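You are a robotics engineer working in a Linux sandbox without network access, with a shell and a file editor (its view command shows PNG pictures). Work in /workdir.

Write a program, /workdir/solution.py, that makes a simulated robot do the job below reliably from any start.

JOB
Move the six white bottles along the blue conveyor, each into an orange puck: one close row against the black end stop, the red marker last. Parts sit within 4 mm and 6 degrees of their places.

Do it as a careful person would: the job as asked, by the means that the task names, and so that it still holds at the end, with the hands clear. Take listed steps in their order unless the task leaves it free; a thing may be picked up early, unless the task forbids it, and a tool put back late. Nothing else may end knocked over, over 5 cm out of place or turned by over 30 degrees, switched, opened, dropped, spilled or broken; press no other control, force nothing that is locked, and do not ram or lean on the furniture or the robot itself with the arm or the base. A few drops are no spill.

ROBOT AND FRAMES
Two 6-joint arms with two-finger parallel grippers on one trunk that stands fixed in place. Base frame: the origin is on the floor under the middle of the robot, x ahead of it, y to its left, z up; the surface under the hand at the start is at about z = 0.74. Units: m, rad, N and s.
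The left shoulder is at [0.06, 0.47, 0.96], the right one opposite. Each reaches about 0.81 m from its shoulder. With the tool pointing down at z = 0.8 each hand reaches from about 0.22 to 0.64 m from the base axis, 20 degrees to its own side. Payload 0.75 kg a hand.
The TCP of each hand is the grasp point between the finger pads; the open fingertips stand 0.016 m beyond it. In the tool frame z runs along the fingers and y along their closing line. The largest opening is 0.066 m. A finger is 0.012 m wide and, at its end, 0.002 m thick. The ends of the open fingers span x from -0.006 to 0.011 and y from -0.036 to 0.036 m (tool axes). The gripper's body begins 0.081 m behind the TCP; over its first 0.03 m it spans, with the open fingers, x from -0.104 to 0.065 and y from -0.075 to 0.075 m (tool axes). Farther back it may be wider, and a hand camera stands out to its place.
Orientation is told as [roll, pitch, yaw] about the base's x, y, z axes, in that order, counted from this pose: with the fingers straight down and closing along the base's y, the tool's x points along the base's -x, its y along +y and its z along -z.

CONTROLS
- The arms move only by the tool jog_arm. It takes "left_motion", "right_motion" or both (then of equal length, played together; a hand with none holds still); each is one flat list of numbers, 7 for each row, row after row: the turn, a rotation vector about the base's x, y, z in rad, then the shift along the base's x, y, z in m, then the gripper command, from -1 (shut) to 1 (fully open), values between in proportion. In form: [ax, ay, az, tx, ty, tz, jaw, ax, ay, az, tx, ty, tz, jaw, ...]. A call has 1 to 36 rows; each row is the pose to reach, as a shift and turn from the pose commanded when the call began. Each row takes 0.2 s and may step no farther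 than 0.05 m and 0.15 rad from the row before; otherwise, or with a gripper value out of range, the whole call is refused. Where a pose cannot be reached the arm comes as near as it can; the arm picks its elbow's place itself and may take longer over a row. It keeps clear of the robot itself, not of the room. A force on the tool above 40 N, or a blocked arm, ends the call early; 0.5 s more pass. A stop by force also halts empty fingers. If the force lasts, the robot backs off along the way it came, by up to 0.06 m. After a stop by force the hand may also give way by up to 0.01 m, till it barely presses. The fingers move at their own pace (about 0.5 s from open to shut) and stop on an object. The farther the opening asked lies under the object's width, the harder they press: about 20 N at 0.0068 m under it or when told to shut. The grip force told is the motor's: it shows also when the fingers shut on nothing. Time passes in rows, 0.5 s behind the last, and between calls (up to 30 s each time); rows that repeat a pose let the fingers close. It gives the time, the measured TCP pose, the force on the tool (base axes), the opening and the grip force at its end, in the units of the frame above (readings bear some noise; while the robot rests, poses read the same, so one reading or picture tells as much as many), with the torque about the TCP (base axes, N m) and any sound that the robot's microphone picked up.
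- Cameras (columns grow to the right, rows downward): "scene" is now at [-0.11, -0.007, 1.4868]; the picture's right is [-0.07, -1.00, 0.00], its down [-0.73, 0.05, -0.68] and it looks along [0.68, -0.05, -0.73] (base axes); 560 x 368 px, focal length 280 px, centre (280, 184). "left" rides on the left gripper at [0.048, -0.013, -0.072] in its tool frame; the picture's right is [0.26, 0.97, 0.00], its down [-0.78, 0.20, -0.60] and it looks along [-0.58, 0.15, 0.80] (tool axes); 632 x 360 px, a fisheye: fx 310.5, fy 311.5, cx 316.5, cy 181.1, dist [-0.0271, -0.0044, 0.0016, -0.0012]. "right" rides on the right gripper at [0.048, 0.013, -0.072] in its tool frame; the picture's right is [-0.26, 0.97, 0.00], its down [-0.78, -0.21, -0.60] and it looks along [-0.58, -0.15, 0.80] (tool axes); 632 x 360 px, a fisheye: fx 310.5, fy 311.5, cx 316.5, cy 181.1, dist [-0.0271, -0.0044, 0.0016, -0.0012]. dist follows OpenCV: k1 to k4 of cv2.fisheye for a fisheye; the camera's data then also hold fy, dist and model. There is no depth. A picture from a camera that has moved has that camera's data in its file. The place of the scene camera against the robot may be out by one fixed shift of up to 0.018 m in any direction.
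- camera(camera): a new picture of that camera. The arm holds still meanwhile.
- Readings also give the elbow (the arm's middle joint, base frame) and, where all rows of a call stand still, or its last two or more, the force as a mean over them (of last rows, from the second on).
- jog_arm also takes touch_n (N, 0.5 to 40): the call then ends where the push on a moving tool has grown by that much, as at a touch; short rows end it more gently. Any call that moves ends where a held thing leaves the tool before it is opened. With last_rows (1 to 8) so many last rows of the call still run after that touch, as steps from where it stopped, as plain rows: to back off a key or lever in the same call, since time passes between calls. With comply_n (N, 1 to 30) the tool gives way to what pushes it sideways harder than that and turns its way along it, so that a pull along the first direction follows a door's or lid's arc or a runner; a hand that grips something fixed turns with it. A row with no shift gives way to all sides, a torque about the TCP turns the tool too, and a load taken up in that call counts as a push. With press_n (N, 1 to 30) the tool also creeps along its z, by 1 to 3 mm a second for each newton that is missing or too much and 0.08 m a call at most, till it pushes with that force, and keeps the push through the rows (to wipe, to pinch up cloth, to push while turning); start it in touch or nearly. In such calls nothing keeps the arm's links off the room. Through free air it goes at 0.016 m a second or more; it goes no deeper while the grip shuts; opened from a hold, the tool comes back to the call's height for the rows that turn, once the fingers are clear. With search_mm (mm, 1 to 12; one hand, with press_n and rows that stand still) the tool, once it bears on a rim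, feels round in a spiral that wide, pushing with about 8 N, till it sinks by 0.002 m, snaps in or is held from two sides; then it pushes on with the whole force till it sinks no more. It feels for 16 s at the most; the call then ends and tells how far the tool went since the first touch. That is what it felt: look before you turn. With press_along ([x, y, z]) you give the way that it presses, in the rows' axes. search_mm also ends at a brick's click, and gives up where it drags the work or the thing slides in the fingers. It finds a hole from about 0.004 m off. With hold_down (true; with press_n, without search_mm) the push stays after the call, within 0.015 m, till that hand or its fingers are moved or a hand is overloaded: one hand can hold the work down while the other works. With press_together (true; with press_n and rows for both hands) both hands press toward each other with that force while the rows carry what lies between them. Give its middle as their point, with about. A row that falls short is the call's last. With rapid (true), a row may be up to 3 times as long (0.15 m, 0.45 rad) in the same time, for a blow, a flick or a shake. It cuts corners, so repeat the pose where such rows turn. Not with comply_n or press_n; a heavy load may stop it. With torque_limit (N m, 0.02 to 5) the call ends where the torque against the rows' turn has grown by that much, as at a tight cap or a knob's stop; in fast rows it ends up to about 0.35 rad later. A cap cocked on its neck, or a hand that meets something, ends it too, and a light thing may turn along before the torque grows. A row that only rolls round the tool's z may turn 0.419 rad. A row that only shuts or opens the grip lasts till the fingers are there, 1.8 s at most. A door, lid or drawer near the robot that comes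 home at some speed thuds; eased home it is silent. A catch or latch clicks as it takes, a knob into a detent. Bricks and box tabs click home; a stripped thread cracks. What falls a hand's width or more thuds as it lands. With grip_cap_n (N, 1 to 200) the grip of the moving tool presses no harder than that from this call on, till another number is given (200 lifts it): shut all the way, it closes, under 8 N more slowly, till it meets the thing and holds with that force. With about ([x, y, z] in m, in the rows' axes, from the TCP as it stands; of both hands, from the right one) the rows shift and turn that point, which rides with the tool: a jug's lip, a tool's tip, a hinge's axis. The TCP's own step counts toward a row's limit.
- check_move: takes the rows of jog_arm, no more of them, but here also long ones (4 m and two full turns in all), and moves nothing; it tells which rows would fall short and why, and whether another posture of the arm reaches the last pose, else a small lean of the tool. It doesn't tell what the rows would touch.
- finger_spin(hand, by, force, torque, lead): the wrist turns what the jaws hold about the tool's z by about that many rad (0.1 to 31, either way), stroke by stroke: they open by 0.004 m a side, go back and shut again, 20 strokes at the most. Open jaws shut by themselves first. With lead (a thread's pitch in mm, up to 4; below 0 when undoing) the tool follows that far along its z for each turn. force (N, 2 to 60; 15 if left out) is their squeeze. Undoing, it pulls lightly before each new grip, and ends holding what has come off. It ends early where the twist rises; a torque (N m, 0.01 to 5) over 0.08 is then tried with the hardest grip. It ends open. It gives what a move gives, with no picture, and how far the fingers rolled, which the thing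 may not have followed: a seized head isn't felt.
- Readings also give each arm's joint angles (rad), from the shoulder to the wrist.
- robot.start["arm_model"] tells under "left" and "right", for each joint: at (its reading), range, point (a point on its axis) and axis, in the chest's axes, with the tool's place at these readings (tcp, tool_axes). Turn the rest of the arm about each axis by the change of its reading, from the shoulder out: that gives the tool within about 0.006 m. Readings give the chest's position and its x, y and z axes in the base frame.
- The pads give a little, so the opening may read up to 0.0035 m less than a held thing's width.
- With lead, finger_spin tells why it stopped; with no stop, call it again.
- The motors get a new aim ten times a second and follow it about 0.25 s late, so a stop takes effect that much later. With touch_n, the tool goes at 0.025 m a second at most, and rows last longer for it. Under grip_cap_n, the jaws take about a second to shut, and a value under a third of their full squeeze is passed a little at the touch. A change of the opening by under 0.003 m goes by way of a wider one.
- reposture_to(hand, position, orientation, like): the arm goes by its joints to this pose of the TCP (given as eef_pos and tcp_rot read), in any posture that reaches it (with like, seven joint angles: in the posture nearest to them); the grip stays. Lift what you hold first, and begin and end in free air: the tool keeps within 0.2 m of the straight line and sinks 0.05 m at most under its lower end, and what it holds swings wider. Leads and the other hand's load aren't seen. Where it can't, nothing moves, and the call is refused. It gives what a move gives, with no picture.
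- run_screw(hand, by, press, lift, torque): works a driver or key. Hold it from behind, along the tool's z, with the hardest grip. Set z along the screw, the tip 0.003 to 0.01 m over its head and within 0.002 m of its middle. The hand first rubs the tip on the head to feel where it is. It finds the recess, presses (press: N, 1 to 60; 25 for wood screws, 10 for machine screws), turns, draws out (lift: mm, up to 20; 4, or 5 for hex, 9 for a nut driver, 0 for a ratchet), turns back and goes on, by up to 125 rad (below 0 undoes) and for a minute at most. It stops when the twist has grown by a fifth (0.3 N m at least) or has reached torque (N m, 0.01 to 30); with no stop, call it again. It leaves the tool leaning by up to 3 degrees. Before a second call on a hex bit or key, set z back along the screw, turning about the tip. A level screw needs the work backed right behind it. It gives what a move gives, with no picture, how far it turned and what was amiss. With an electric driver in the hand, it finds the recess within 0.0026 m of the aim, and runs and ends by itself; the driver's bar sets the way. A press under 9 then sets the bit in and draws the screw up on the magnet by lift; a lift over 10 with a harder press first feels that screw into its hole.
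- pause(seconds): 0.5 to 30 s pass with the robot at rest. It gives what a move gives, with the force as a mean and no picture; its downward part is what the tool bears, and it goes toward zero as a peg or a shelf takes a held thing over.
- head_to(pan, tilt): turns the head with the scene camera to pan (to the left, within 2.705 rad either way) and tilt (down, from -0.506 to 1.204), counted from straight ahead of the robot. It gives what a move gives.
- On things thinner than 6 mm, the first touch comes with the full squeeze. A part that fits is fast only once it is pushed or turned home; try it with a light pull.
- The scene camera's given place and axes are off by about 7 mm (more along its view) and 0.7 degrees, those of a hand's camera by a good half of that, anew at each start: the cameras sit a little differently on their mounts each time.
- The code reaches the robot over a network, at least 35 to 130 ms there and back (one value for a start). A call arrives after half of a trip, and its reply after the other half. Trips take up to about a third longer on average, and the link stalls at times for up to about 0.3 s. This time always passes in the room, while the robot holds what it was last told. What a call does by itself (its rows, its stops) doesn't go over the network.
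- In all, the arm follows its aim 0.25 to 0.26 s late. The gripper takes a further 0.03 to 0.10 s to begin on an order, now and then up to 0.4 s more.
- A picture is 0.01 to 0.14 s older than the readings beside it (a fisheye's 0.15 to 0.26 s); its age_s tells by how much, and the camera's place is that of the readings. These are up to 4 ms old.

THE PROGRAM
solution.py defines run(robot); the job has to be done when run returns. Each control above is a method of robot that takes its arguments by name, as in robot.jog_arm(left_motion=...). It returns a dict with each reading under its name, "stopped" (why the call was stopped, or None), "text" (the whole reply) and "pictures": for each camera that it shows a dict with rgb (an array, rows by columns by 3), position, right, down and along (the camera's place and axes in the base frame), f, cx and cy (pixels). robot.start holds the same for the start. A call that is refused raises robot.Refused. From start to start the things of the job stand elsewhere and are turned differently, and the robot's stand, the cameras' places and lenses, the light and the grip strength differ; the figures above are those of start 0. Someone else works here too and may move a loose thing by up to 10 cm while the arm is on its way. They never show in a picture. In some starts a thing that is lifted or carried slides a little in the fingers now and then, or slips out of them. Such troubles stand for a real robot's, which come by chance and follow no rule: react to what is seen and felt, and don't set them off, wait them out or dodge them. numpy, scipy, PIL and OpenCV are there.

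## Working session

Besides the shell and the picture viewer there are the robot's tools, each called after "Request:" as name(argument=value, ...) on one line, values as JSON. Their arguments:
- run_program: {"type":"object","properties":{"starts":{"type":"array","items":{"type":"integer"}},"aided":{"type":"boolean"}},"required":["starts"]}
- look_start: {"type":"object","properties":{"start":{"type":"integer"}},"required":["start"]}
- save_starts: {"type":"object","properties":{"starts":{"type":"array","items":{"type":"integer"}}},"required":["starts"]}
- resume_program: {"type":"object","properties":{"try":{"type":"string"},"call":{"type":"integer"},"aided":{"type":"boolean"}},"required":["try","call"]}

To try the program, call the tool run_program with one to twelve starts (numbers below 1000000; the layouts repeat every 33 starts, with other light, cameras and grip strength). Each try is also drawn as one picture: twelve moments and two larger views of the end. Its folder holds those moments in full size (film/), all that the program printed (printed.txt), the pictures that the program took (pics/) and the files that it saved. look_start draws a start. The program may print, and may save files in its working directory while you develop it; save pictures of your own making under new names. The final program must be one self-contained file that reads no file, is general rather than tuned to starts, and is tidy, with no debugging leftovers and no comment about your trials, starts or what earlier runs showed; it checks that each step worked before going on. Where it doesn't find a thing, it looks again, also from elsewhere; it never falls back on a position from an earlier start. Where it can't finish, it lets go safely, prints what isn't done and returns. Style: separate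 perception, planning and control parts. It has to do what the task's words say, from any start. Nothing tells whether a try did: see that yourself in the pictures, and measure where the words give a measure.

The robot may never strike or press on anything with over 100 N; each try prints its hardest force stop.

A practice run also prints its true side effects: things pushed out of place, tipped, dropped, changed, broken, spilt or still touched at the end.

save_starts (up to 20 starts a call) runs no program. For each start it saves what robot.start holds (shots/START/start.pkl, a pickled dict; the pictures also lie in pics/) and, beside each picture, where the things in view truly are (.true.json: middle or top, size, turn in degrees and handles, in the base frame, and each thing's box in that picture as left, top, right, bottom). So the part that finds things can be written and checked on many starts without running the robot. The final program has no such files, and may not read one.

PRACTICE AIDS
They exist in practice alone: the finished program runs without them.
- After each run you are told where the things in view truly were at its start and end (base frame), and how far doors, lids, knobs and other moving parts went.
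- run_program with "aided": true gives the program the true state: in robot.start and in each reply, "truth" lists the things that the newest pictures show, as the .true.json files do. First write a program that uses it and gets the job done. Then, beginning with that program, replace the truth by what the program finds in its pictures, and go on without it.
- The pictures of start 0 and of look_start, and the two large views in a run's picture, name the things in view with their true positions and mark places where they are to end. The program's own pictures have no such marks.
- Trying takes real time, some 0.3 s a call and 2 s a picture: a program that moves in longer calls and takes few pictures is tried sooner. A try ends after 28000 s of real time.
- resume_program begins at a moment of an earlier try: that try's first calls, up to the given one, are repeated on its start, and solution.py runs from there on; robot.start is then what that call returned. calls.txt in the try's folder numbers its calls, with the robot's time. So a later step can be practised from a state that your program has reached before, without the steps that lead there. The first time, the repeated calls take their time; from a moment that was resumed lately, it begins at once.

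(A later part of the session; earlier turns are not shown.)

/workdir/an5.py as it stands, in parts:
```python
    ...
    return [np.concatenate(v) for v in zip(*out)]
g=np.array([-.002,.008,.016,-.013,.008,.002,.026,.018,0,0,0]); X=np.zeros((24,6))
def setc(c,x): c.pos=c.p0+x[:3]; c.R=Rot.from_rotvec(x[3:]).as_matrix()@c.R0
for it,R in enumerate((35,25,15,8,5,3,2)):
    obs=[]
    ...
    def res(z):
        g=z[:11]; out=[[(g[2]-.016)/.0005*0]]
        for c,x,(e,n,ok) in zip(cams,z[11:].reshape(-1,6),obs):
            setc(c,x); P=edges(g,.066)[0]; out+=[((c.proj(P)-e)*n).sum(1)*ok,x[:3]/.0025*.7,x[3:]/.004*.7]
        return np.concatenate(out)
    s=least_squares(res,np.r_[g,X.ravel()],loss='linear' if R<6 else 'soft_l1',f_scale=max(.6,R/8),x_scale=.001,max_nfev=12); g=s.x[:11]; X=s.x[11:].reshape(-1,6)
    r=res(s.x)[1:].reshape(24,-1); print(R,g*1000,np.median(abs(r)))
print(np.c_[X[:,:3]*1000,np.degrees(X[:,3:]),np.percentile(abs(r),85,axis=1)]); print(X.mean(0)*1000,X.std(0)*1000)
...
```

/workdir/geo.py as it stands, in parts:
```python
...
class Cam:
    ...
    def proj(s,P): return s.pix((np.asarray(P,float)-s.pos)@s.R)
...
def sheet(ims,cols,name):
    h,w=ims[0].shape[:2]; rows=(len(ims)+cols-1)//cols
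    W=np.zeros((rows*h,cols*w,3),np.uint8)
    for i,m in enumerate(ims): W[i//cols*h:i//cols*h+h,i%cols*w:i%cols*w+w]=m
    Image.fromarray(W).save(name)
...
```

View /workdir/v/a.png

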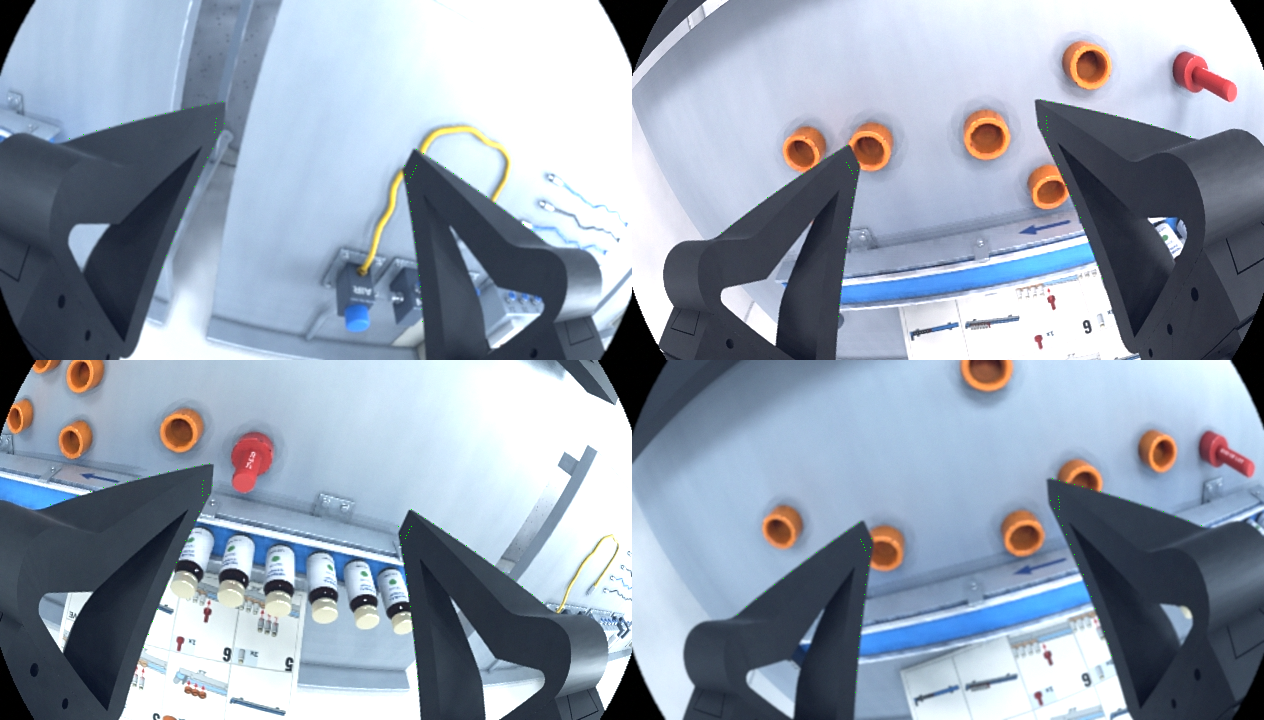

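```bash
cd /workdir; python3 - <<'E'
s=open('an5.py').read()
s=s.replace("g=z[:11]; out=[[(g[2]-.016)/.0005*0]]","g=z[:11]; out=[(g-G0)/(.00003 if it<4 else .01)]").replace("X=np.zeros((24,6))","X=np.zeros((24,6)); g=np.array([-2.6,0,16.2,-13.4,8.3,-2.1,23.4,10.5,0,0,0])*.001; G0=g.copy()")
s=s.replace("res(s.x)[1:]","res(s.x)[11:]").replace("(35,25,15,8,5,3,2)","(35,25,12,6,3,3,3)").replace("x[3:]/.004*.7","x[3:]/(.02 if it<4 else .004)*.7").replace("loss='linear' if R<6 else 'soft_l1',f_scale=max(.6,R/8)","loss='soft_l1',f_scale=max(1.5,R/8)").replace("max_nfev=12","max_nfev=25")
open('an5.py','w').write(s)
E
python3 an5.py | tail -34
```

```text
35 [ -2.59   0.    16.19 -13.44   8.22  -2.13  23.53  10.54  -0.05   0.01  -0.  ] 0.35416342398003353
25 [ -2.58  -0.    16.2  -13.41   8.28  -2.1   23.41  10.51  -0.01  -0.02   0.03] 0.22832964304388037
12 [ -2.58  -0.    16.21 -13.4    8.28  -2.1   23.4   10.5   -0.02  -0.01   0.03] 0.19003338076306187
6 [ -2.58   0.    16.21 -13.4    8.28  -2.1   23.4   10.5   -0.02   0.     0.02] 0.18418297032597136
3 [ 10.25   0.     2.32 -13.57  10.41  -8.24  21.87  15.8   -6.19   0.21  -4.93] 0.1501907988792508
3 [  6.34   0.     6.38 -17.68   9.13  -3.93  20.73  19.42  -4.2    2.21  -2.91] 0.14619081802432088
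3 [  8.22  -0.     3.79 -15.48   9.68  -5.93  21.4   17.04  -5.2    1.11  -4.18] 0.19597395712347715
[[ 2.1   0.31 -2.88 -0.   -0.11 -0.31  0.9 ]
 [ 2.82  1.58  0.28 -0.04 -0.23 -0.    0.74]
 [-5.56  0.12  0.99 -0.19 -0.27  0.15  0.51]
 [ 1.5   0.51 -4.13  0.21 -0.14 -0.12  0.77]
 [ 1.33  3.53 -0.11 -0.05  0.2   0.3   0.75]
 [ 0.37 -2.47 -4.53 -0.18  0.05 -0.02  0.67]
 [ 1.19 -2.27  0.44  0.06 -0.01  0.01  0.81]
 [-2.49 -2.13  5.89 -0.28  0.25 -0.09  1.11]
 [-1.43  2.54  3.57  0.15  0.37 -0.1   0.63]
 [ 1.9  -4.64 -0.44 -0.22  0.16  0.06  0.89]
 [ 0.62  2.56  3.85  0.21  0.05 -0.22  0.72]
 [-5.69 -4.92  3.51  0.36  0.01 -0.6   0.76]
 [ 0.88 -1.2   1.61 -0.12  0.66  0.09  0.68]
 [ 1.68 -2.4  -5.   -0.05 -0.46 -0.1   0.77]
 [ 1.14  3.33  0.32 -0.24 -0.06 -0.03  0.72]
 [ 6.86 -2.   -2.49  0.29  0.28 -0.07  0.89]
 [-0.73  0.07 -4.29 -0.21  0.12  0.15  0.71]
 [-4.77 -0.2   1.86  0.09  0.06  0.5   0.65]
 [-0.24  0.72  3.68 -0.01  0.09 -0.2   0.66]
 [-0.16 -1.82  0.05 -0.    0.15  0.54  0.6 ]
 [-1.48  0.22 -4.15  0.04 -0.04 -0.37  0.6 ]
 [-4.36 -3.69  0.78 -0.32  0.03  0.14  0.86]
 [-2.21  0.88  2.01  0.13 -0.35 -0.13  0.62]
 [ 3.53  2.21 -1.25 -0.4   0.11  0.24  0.91]]
[-0.13 -0.38 -0.02 -0.57  0.67 -0.12] [2.94 2.34 2.99 3.39 4.06 4.37]
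[ 0.   2.7 -0.2 -0.2 -0.2 -0.1 -0.2 -0.1 -0.1  0.   0.  -0.  -0.   0.1  0.1  0.2  2.7  1.  -0.7 -0.9 -0.9  0.   0.3 -0.1 -0.2 -0.1 -0.1 -0.  -0.  -0.  -0.  -0.1 -0.  -0.  -0.   0.1  0.2  0.   2.4
 -0.3 -0.3 -0.3 -0.2 -0.1 -0.2 -0.1 -0.   0.   0.  -0.  -0.   0.1  0.2  3.1  1.1 -0.7 -0.9 -0.9  0.   0.4  0.1 -0.  -0.  -0.1 -0.  -0.   0.1 -0.   0.  -0.   0.  -0.  -0.   0.1]
```

View /workdir/v/a.png

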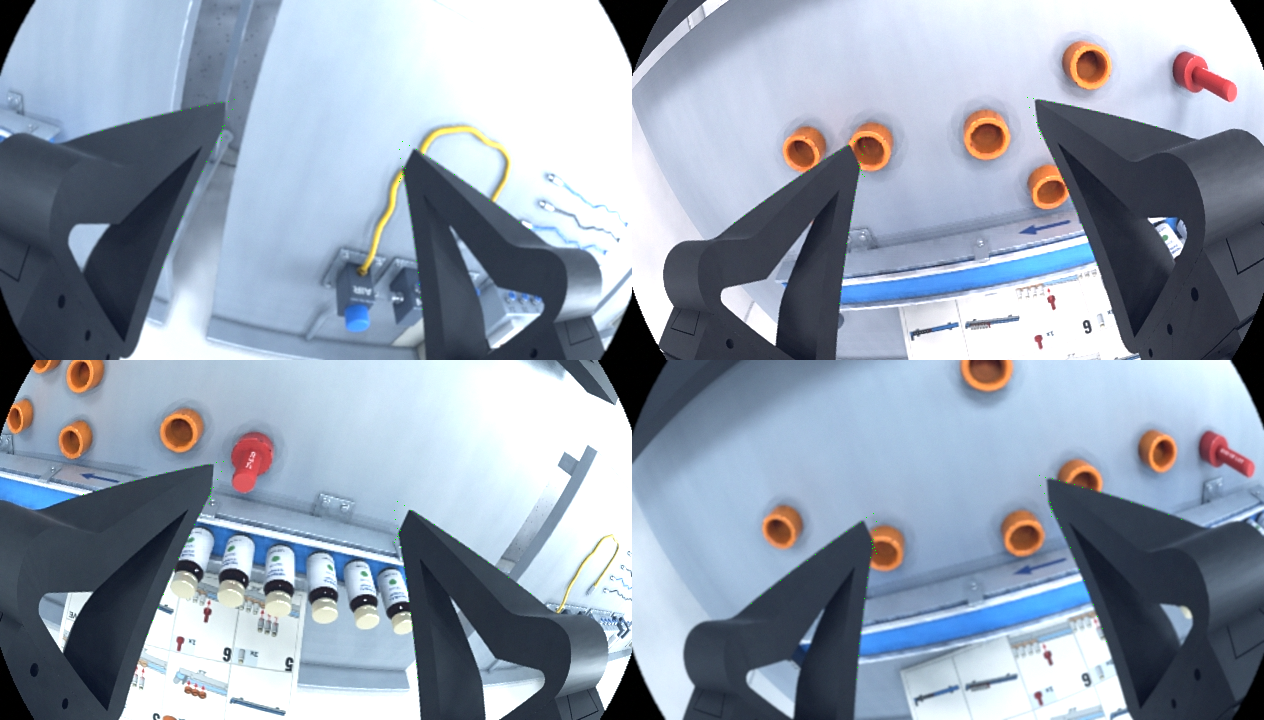

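```bash
cd /workdir; cat > an6.py <<'E'
from an1 import *
np.set_printoptions(suppress=True,precision=2,linewidth=200)
L=[e for e in pickle.load(open('runs/005_start2/log.pkl','rb')) if e['kind']=='fingers']
ims=[]
for e in L:
    a=e['p']['pictures']['right']['rgb']; print(e['r']['right_opening'])
    im=cv2.resize(np.clip(a[80:200,200:440]*1.7,0,255).astype(np.uint8),None,fx=4,fy=4,interpolation=cv2.INTER_CUBIC); im[::40,::4]=(255,0,0); im[::4,::40]=(255,0,0); ims.append(im)
ims.append(cv2.resize(np.clip(a*2.5,0,255).astype(np.uint8),(960,480)))
sheet(ims,2,'v/a.png')
E
python3 an6.py
```

```text
0.0657
0.05
0.033
0.0173
0.0
```

View /workdir/v/a.png

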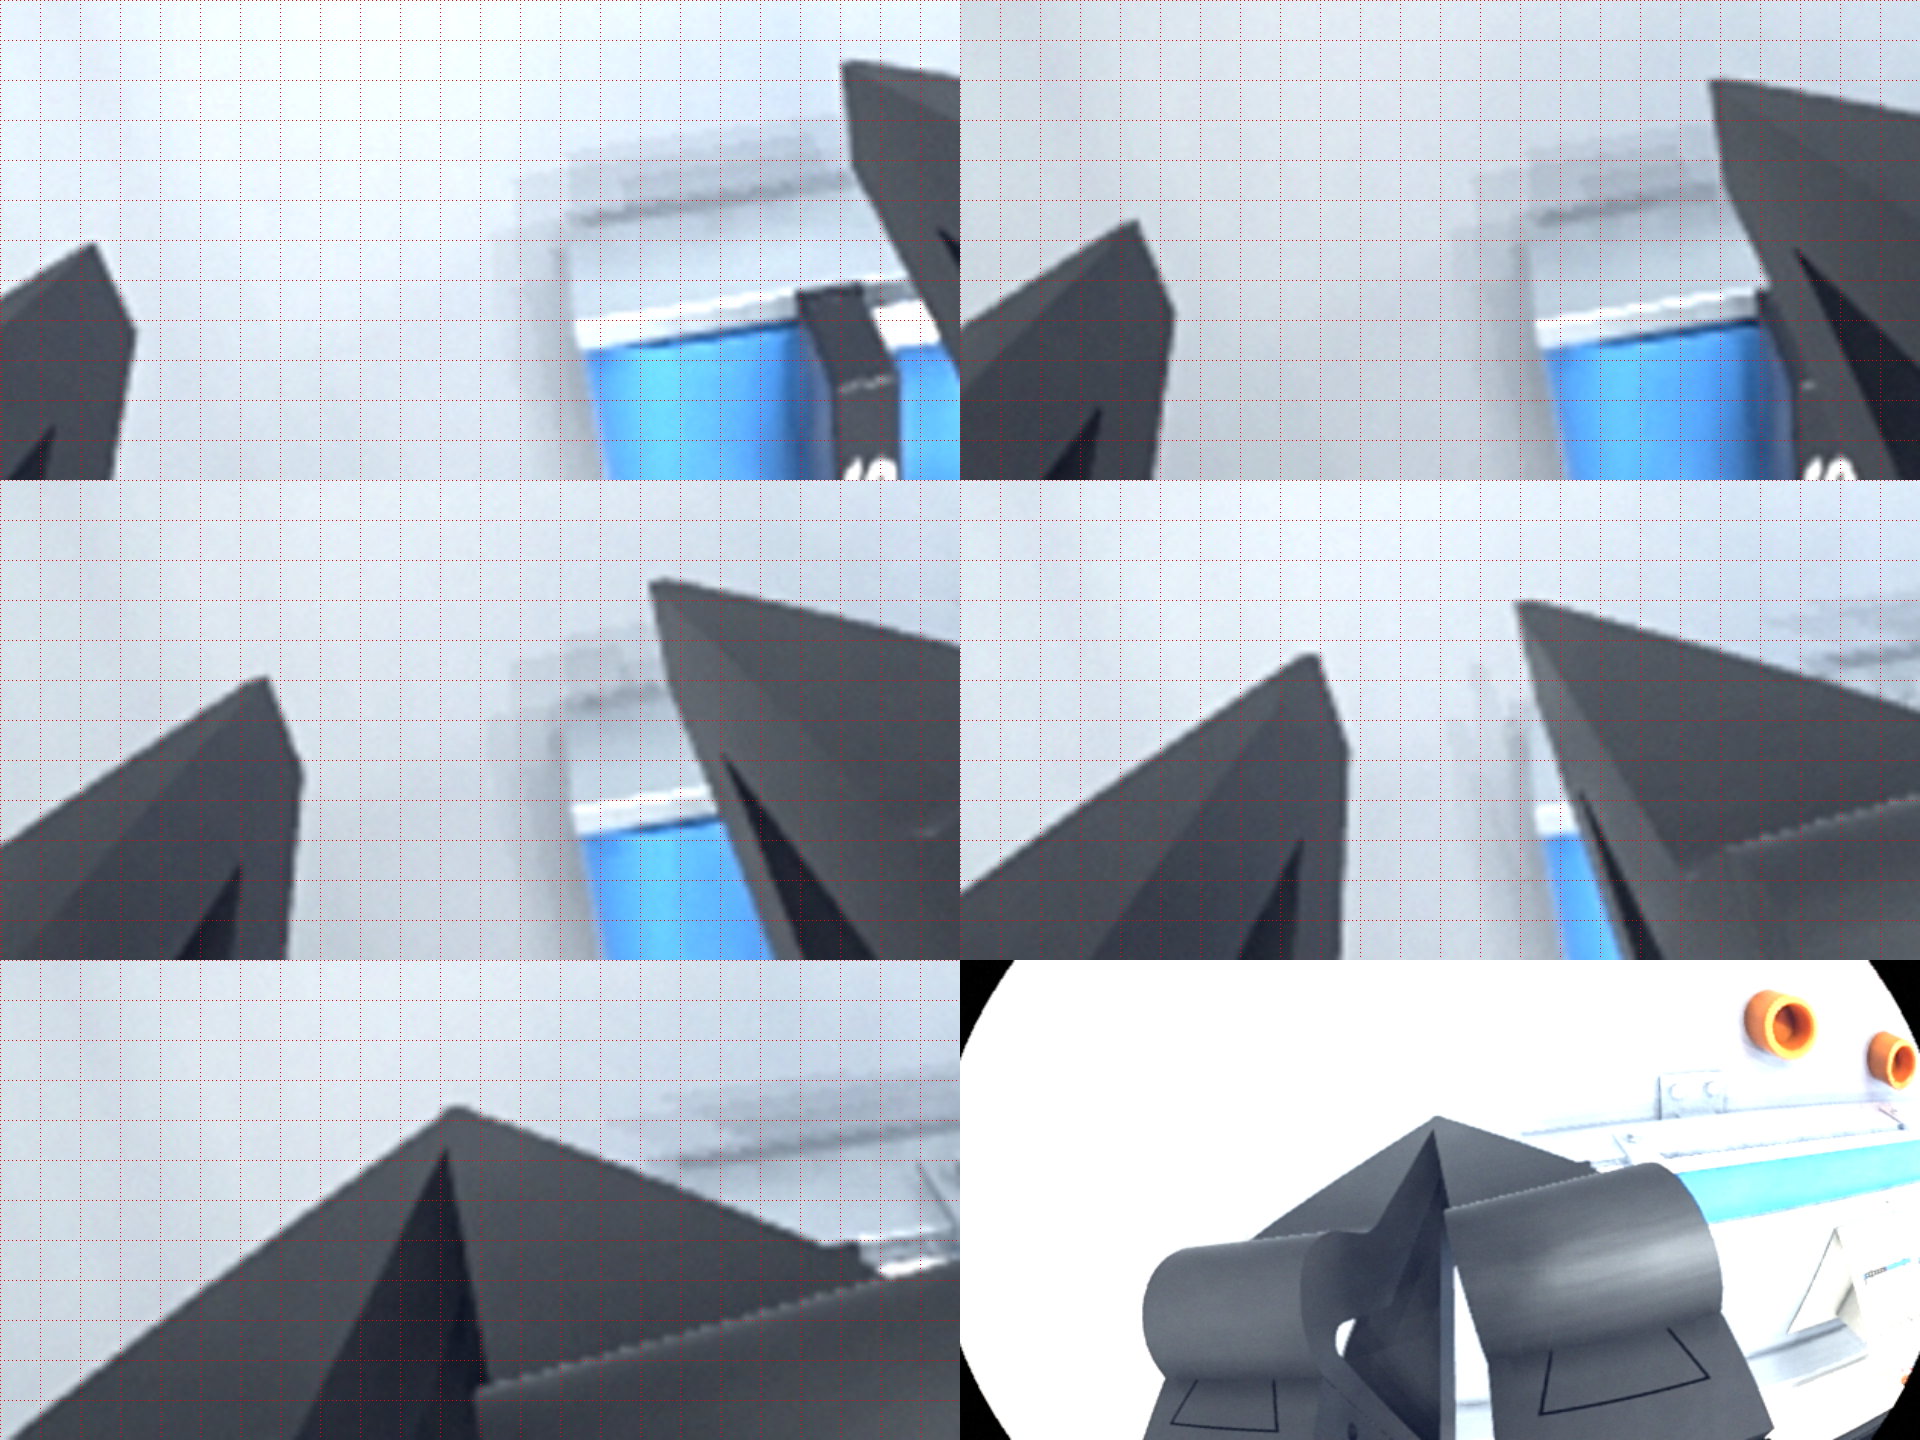

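```bash
cd /workdir; cat > an6.py <<'E'
from an1 import *
np.set_printoptions(suppress=True,precision=2,linewidth=200)
L=[e for e in pickle.load(open('runs/005_start2/log.pkl','rb')) if e['kind']=='fingers']
c=Cam(L[0]['p']['pictures']['right']); p0=np.array([.04833,.01282,-.07255]); R0c=Rot.from_rotvec([-.44785,-.58234,1.75888]).as_matrix()
D=[(.0657,(96,241),(137,330),(840,62),(853,165)),(.05,(179,219),(216,315),(748,79),(764,185)),(.033,(268,195),(303,295),(648,101),(669,208)),(.0173,(358,172),(391,275),(553,121),(580,232))]
def res(z):
    c.pos=p0+[0,z[6],0]; c.R=Rot.from_rotvec(z[7:]).as_matrix()@R0c; out=[z[7:]/.004]
    for op,*uv in D:
        uv=(np.array(uv)+.5)/4-.5+[200,80]
        P=np.array([[z[k],sg*(op/2+z[k+1]),z[k+2]] for sg in (-1,1) for k in (0,3)])
        out.append((c.proj(P)-uv).ravel())
    return np.concatenate(out)
s=least_squares(res,[.008,0,.016,-.002,0,.016,0,0,0,0],x_scale=.001); print(s.x*1000,abs(s.fun).max())
E
python3 an6.py
```

```text
[ 7.28 -0.24 20.64 -2.32 -0.34 19.74 -0.79 -1.23 -0.    2.07] 1.0371865942506702
```

```bash
cd /workdir; python3 - <<'E'
s=open('an5.py').read()
s=s.replace("(.00003 if it<4 else .01)","(.00003 if it<4 else np.array([.2,1,.05,10,.5,.5,10,10,.05,10,.05])*.001)").replace("[-2.6,0,16.2,-13.4,8.3,-2.1,23.4,10.5,0,0,0]","[-2.1,0,16,-18,7.8,0.5,20,20,-.3,4,-.3]")
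s=s.replace("g=z[:11]; out=[(g-G0)","g=z[:11]; out=[3*(g-G0)")
open('an5.py','w').write(s)
E
python3 an5.py | tail -34
```

```text
35 [ -2.11  -0.    15.99 -18.03   7.8    0.5   20.03  20.01  -0.31   2.49  -0.25] 0.3271080922365617
25 [ -2.1   -0.    15.99 -18.02   7.8    0.5   20.03  20.01  -0.31   2.37  -0.26] 0.28029031908409585
12 [ -2.1   -0.    15.99 -18.01   7.8    0.5   20.01  20.    -0.3    2.17  -0.28] 0.21582704952999432
6 [ -2.1    0.    15.99 -18.01   7.8    0.5   20.01  20.    -0.3    2.19  -0.27] 0.2008178026466319
3 [ -2.09   0.    16.   -24.45   7.75   0.64  19.34  23.95  -0.3    5.59  -0.3 ] 0.15428136200374665
3 [ -2.09  -0.    16.   -24.35   7.77   0.66  19.46  23.48  -0.31   5.51  -0.3 ] 0.16582239639102833
3 [ -2.09  -0.    16.   -24.37   7.77   0.67  19.45  23.53  -0.31   5.52  -0.3 ] 0.1665896129377915
[[ 2.04 -1.53 -2.27  0.01 -0.1  -0.51  0.51]
 [ 2.92  3.46  1.04 -0.21 -0.25  0.17  0.43]
 [-6.37 -1.27  2.43  0.03 -0.33  0.09  0.37]
 [ 1.67  2.03 -3.88 -0.02 -0.28 -0.05  0.34]
 [ 1.27  2.41  0.9   0.09  0.16  0.23  0.33]
 [ 0.18 -1.34 -4.08 -0.41  0.07  0.05  0.33]
 [ 1.08 -4.38  1.31  0.14 -0.03 -0.22  0.37]
 [-3.08 -0.48  7.44 -0.21  0.33  0.1   0.86]
 [-1.82  1.29  5.13  0.32  0.31 -0.2   0.41]
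 [ 1.94 -3.53  0.39 -0.29  0.13  0.18  0.37]
 [ 0.4   1.2   5.41  0.32  0.04 -0.35  0.35]
 [-6.49 -4.01  5.26  0.26 -0.06 -0.57  0.37]
 [ 0.83 -3.02  2.63  0.01  0.56 -0.07  0.4 ]
 [ 1.6  -0.93 -4.65 -0.09 -0.44  0.04  0.42]
 [ 1.05  1.98  1.4  -0.2  -0.1  -0.17  0.33]
 [ 7.46 -0.43 -2.24  0.22  0.28  0.09  0.62]
 [-1.03 -1.57 -3.67 -0.13  0.09  0.03  0.36]
 [-5.45  1.32  3.24 -0.07 -0.03  0.58  0.44]
 [-0.49 -0.82  5.22  0.15  0.01 -0.34  0.37]
 [-0.38 -0.37  1.15 -0.11  0.1   0.66  0.31]
 [-1.89 -1.48 -3.51  0.06 -0.04 -0.51  0.35]
 [-4.98 -2.67  2.08 -0.48 -0.04  0.17  0.59]
 [-2.64 -0.59  3.44  0.29 -0.44 -0.24  0.37]
 [ 3.74  4.2  -0.67 -0.58  0.08  0.43  0.42]]
[-0.35 -0.44  0.98 -0.65  0.01 -0.32] [3.26 2.24 3.41 4.22 4.11 5.52]
[ 0.  -0.  -0.1  0.  -0.1  0.1 -0.   0.1  0.1 -0.  -0.1  0.  -0.   0.1  0.1 -0.1  0.  -0.   0.1 -0.  -0.   0.1  0.  -0.   0.1 -0.  -0.   0.  -0.  -0.  -0.  -0.  -0.  -0.1 -0.   0.   0.3 -0.1 -0.
 -0.  -0.1 -0.1  0.  -0.   0.  -0.  -0.  -0.  -0.1 -0.  -0.1 -0.   0.1 -0.   0.1  0.   0.1  0.2  0.2  0.2  0.2  0.1  0.1  0.   0.   0.   0.  -0.1 -0.1 -0.  -0.1 -0.1 -0.   0.2]
```

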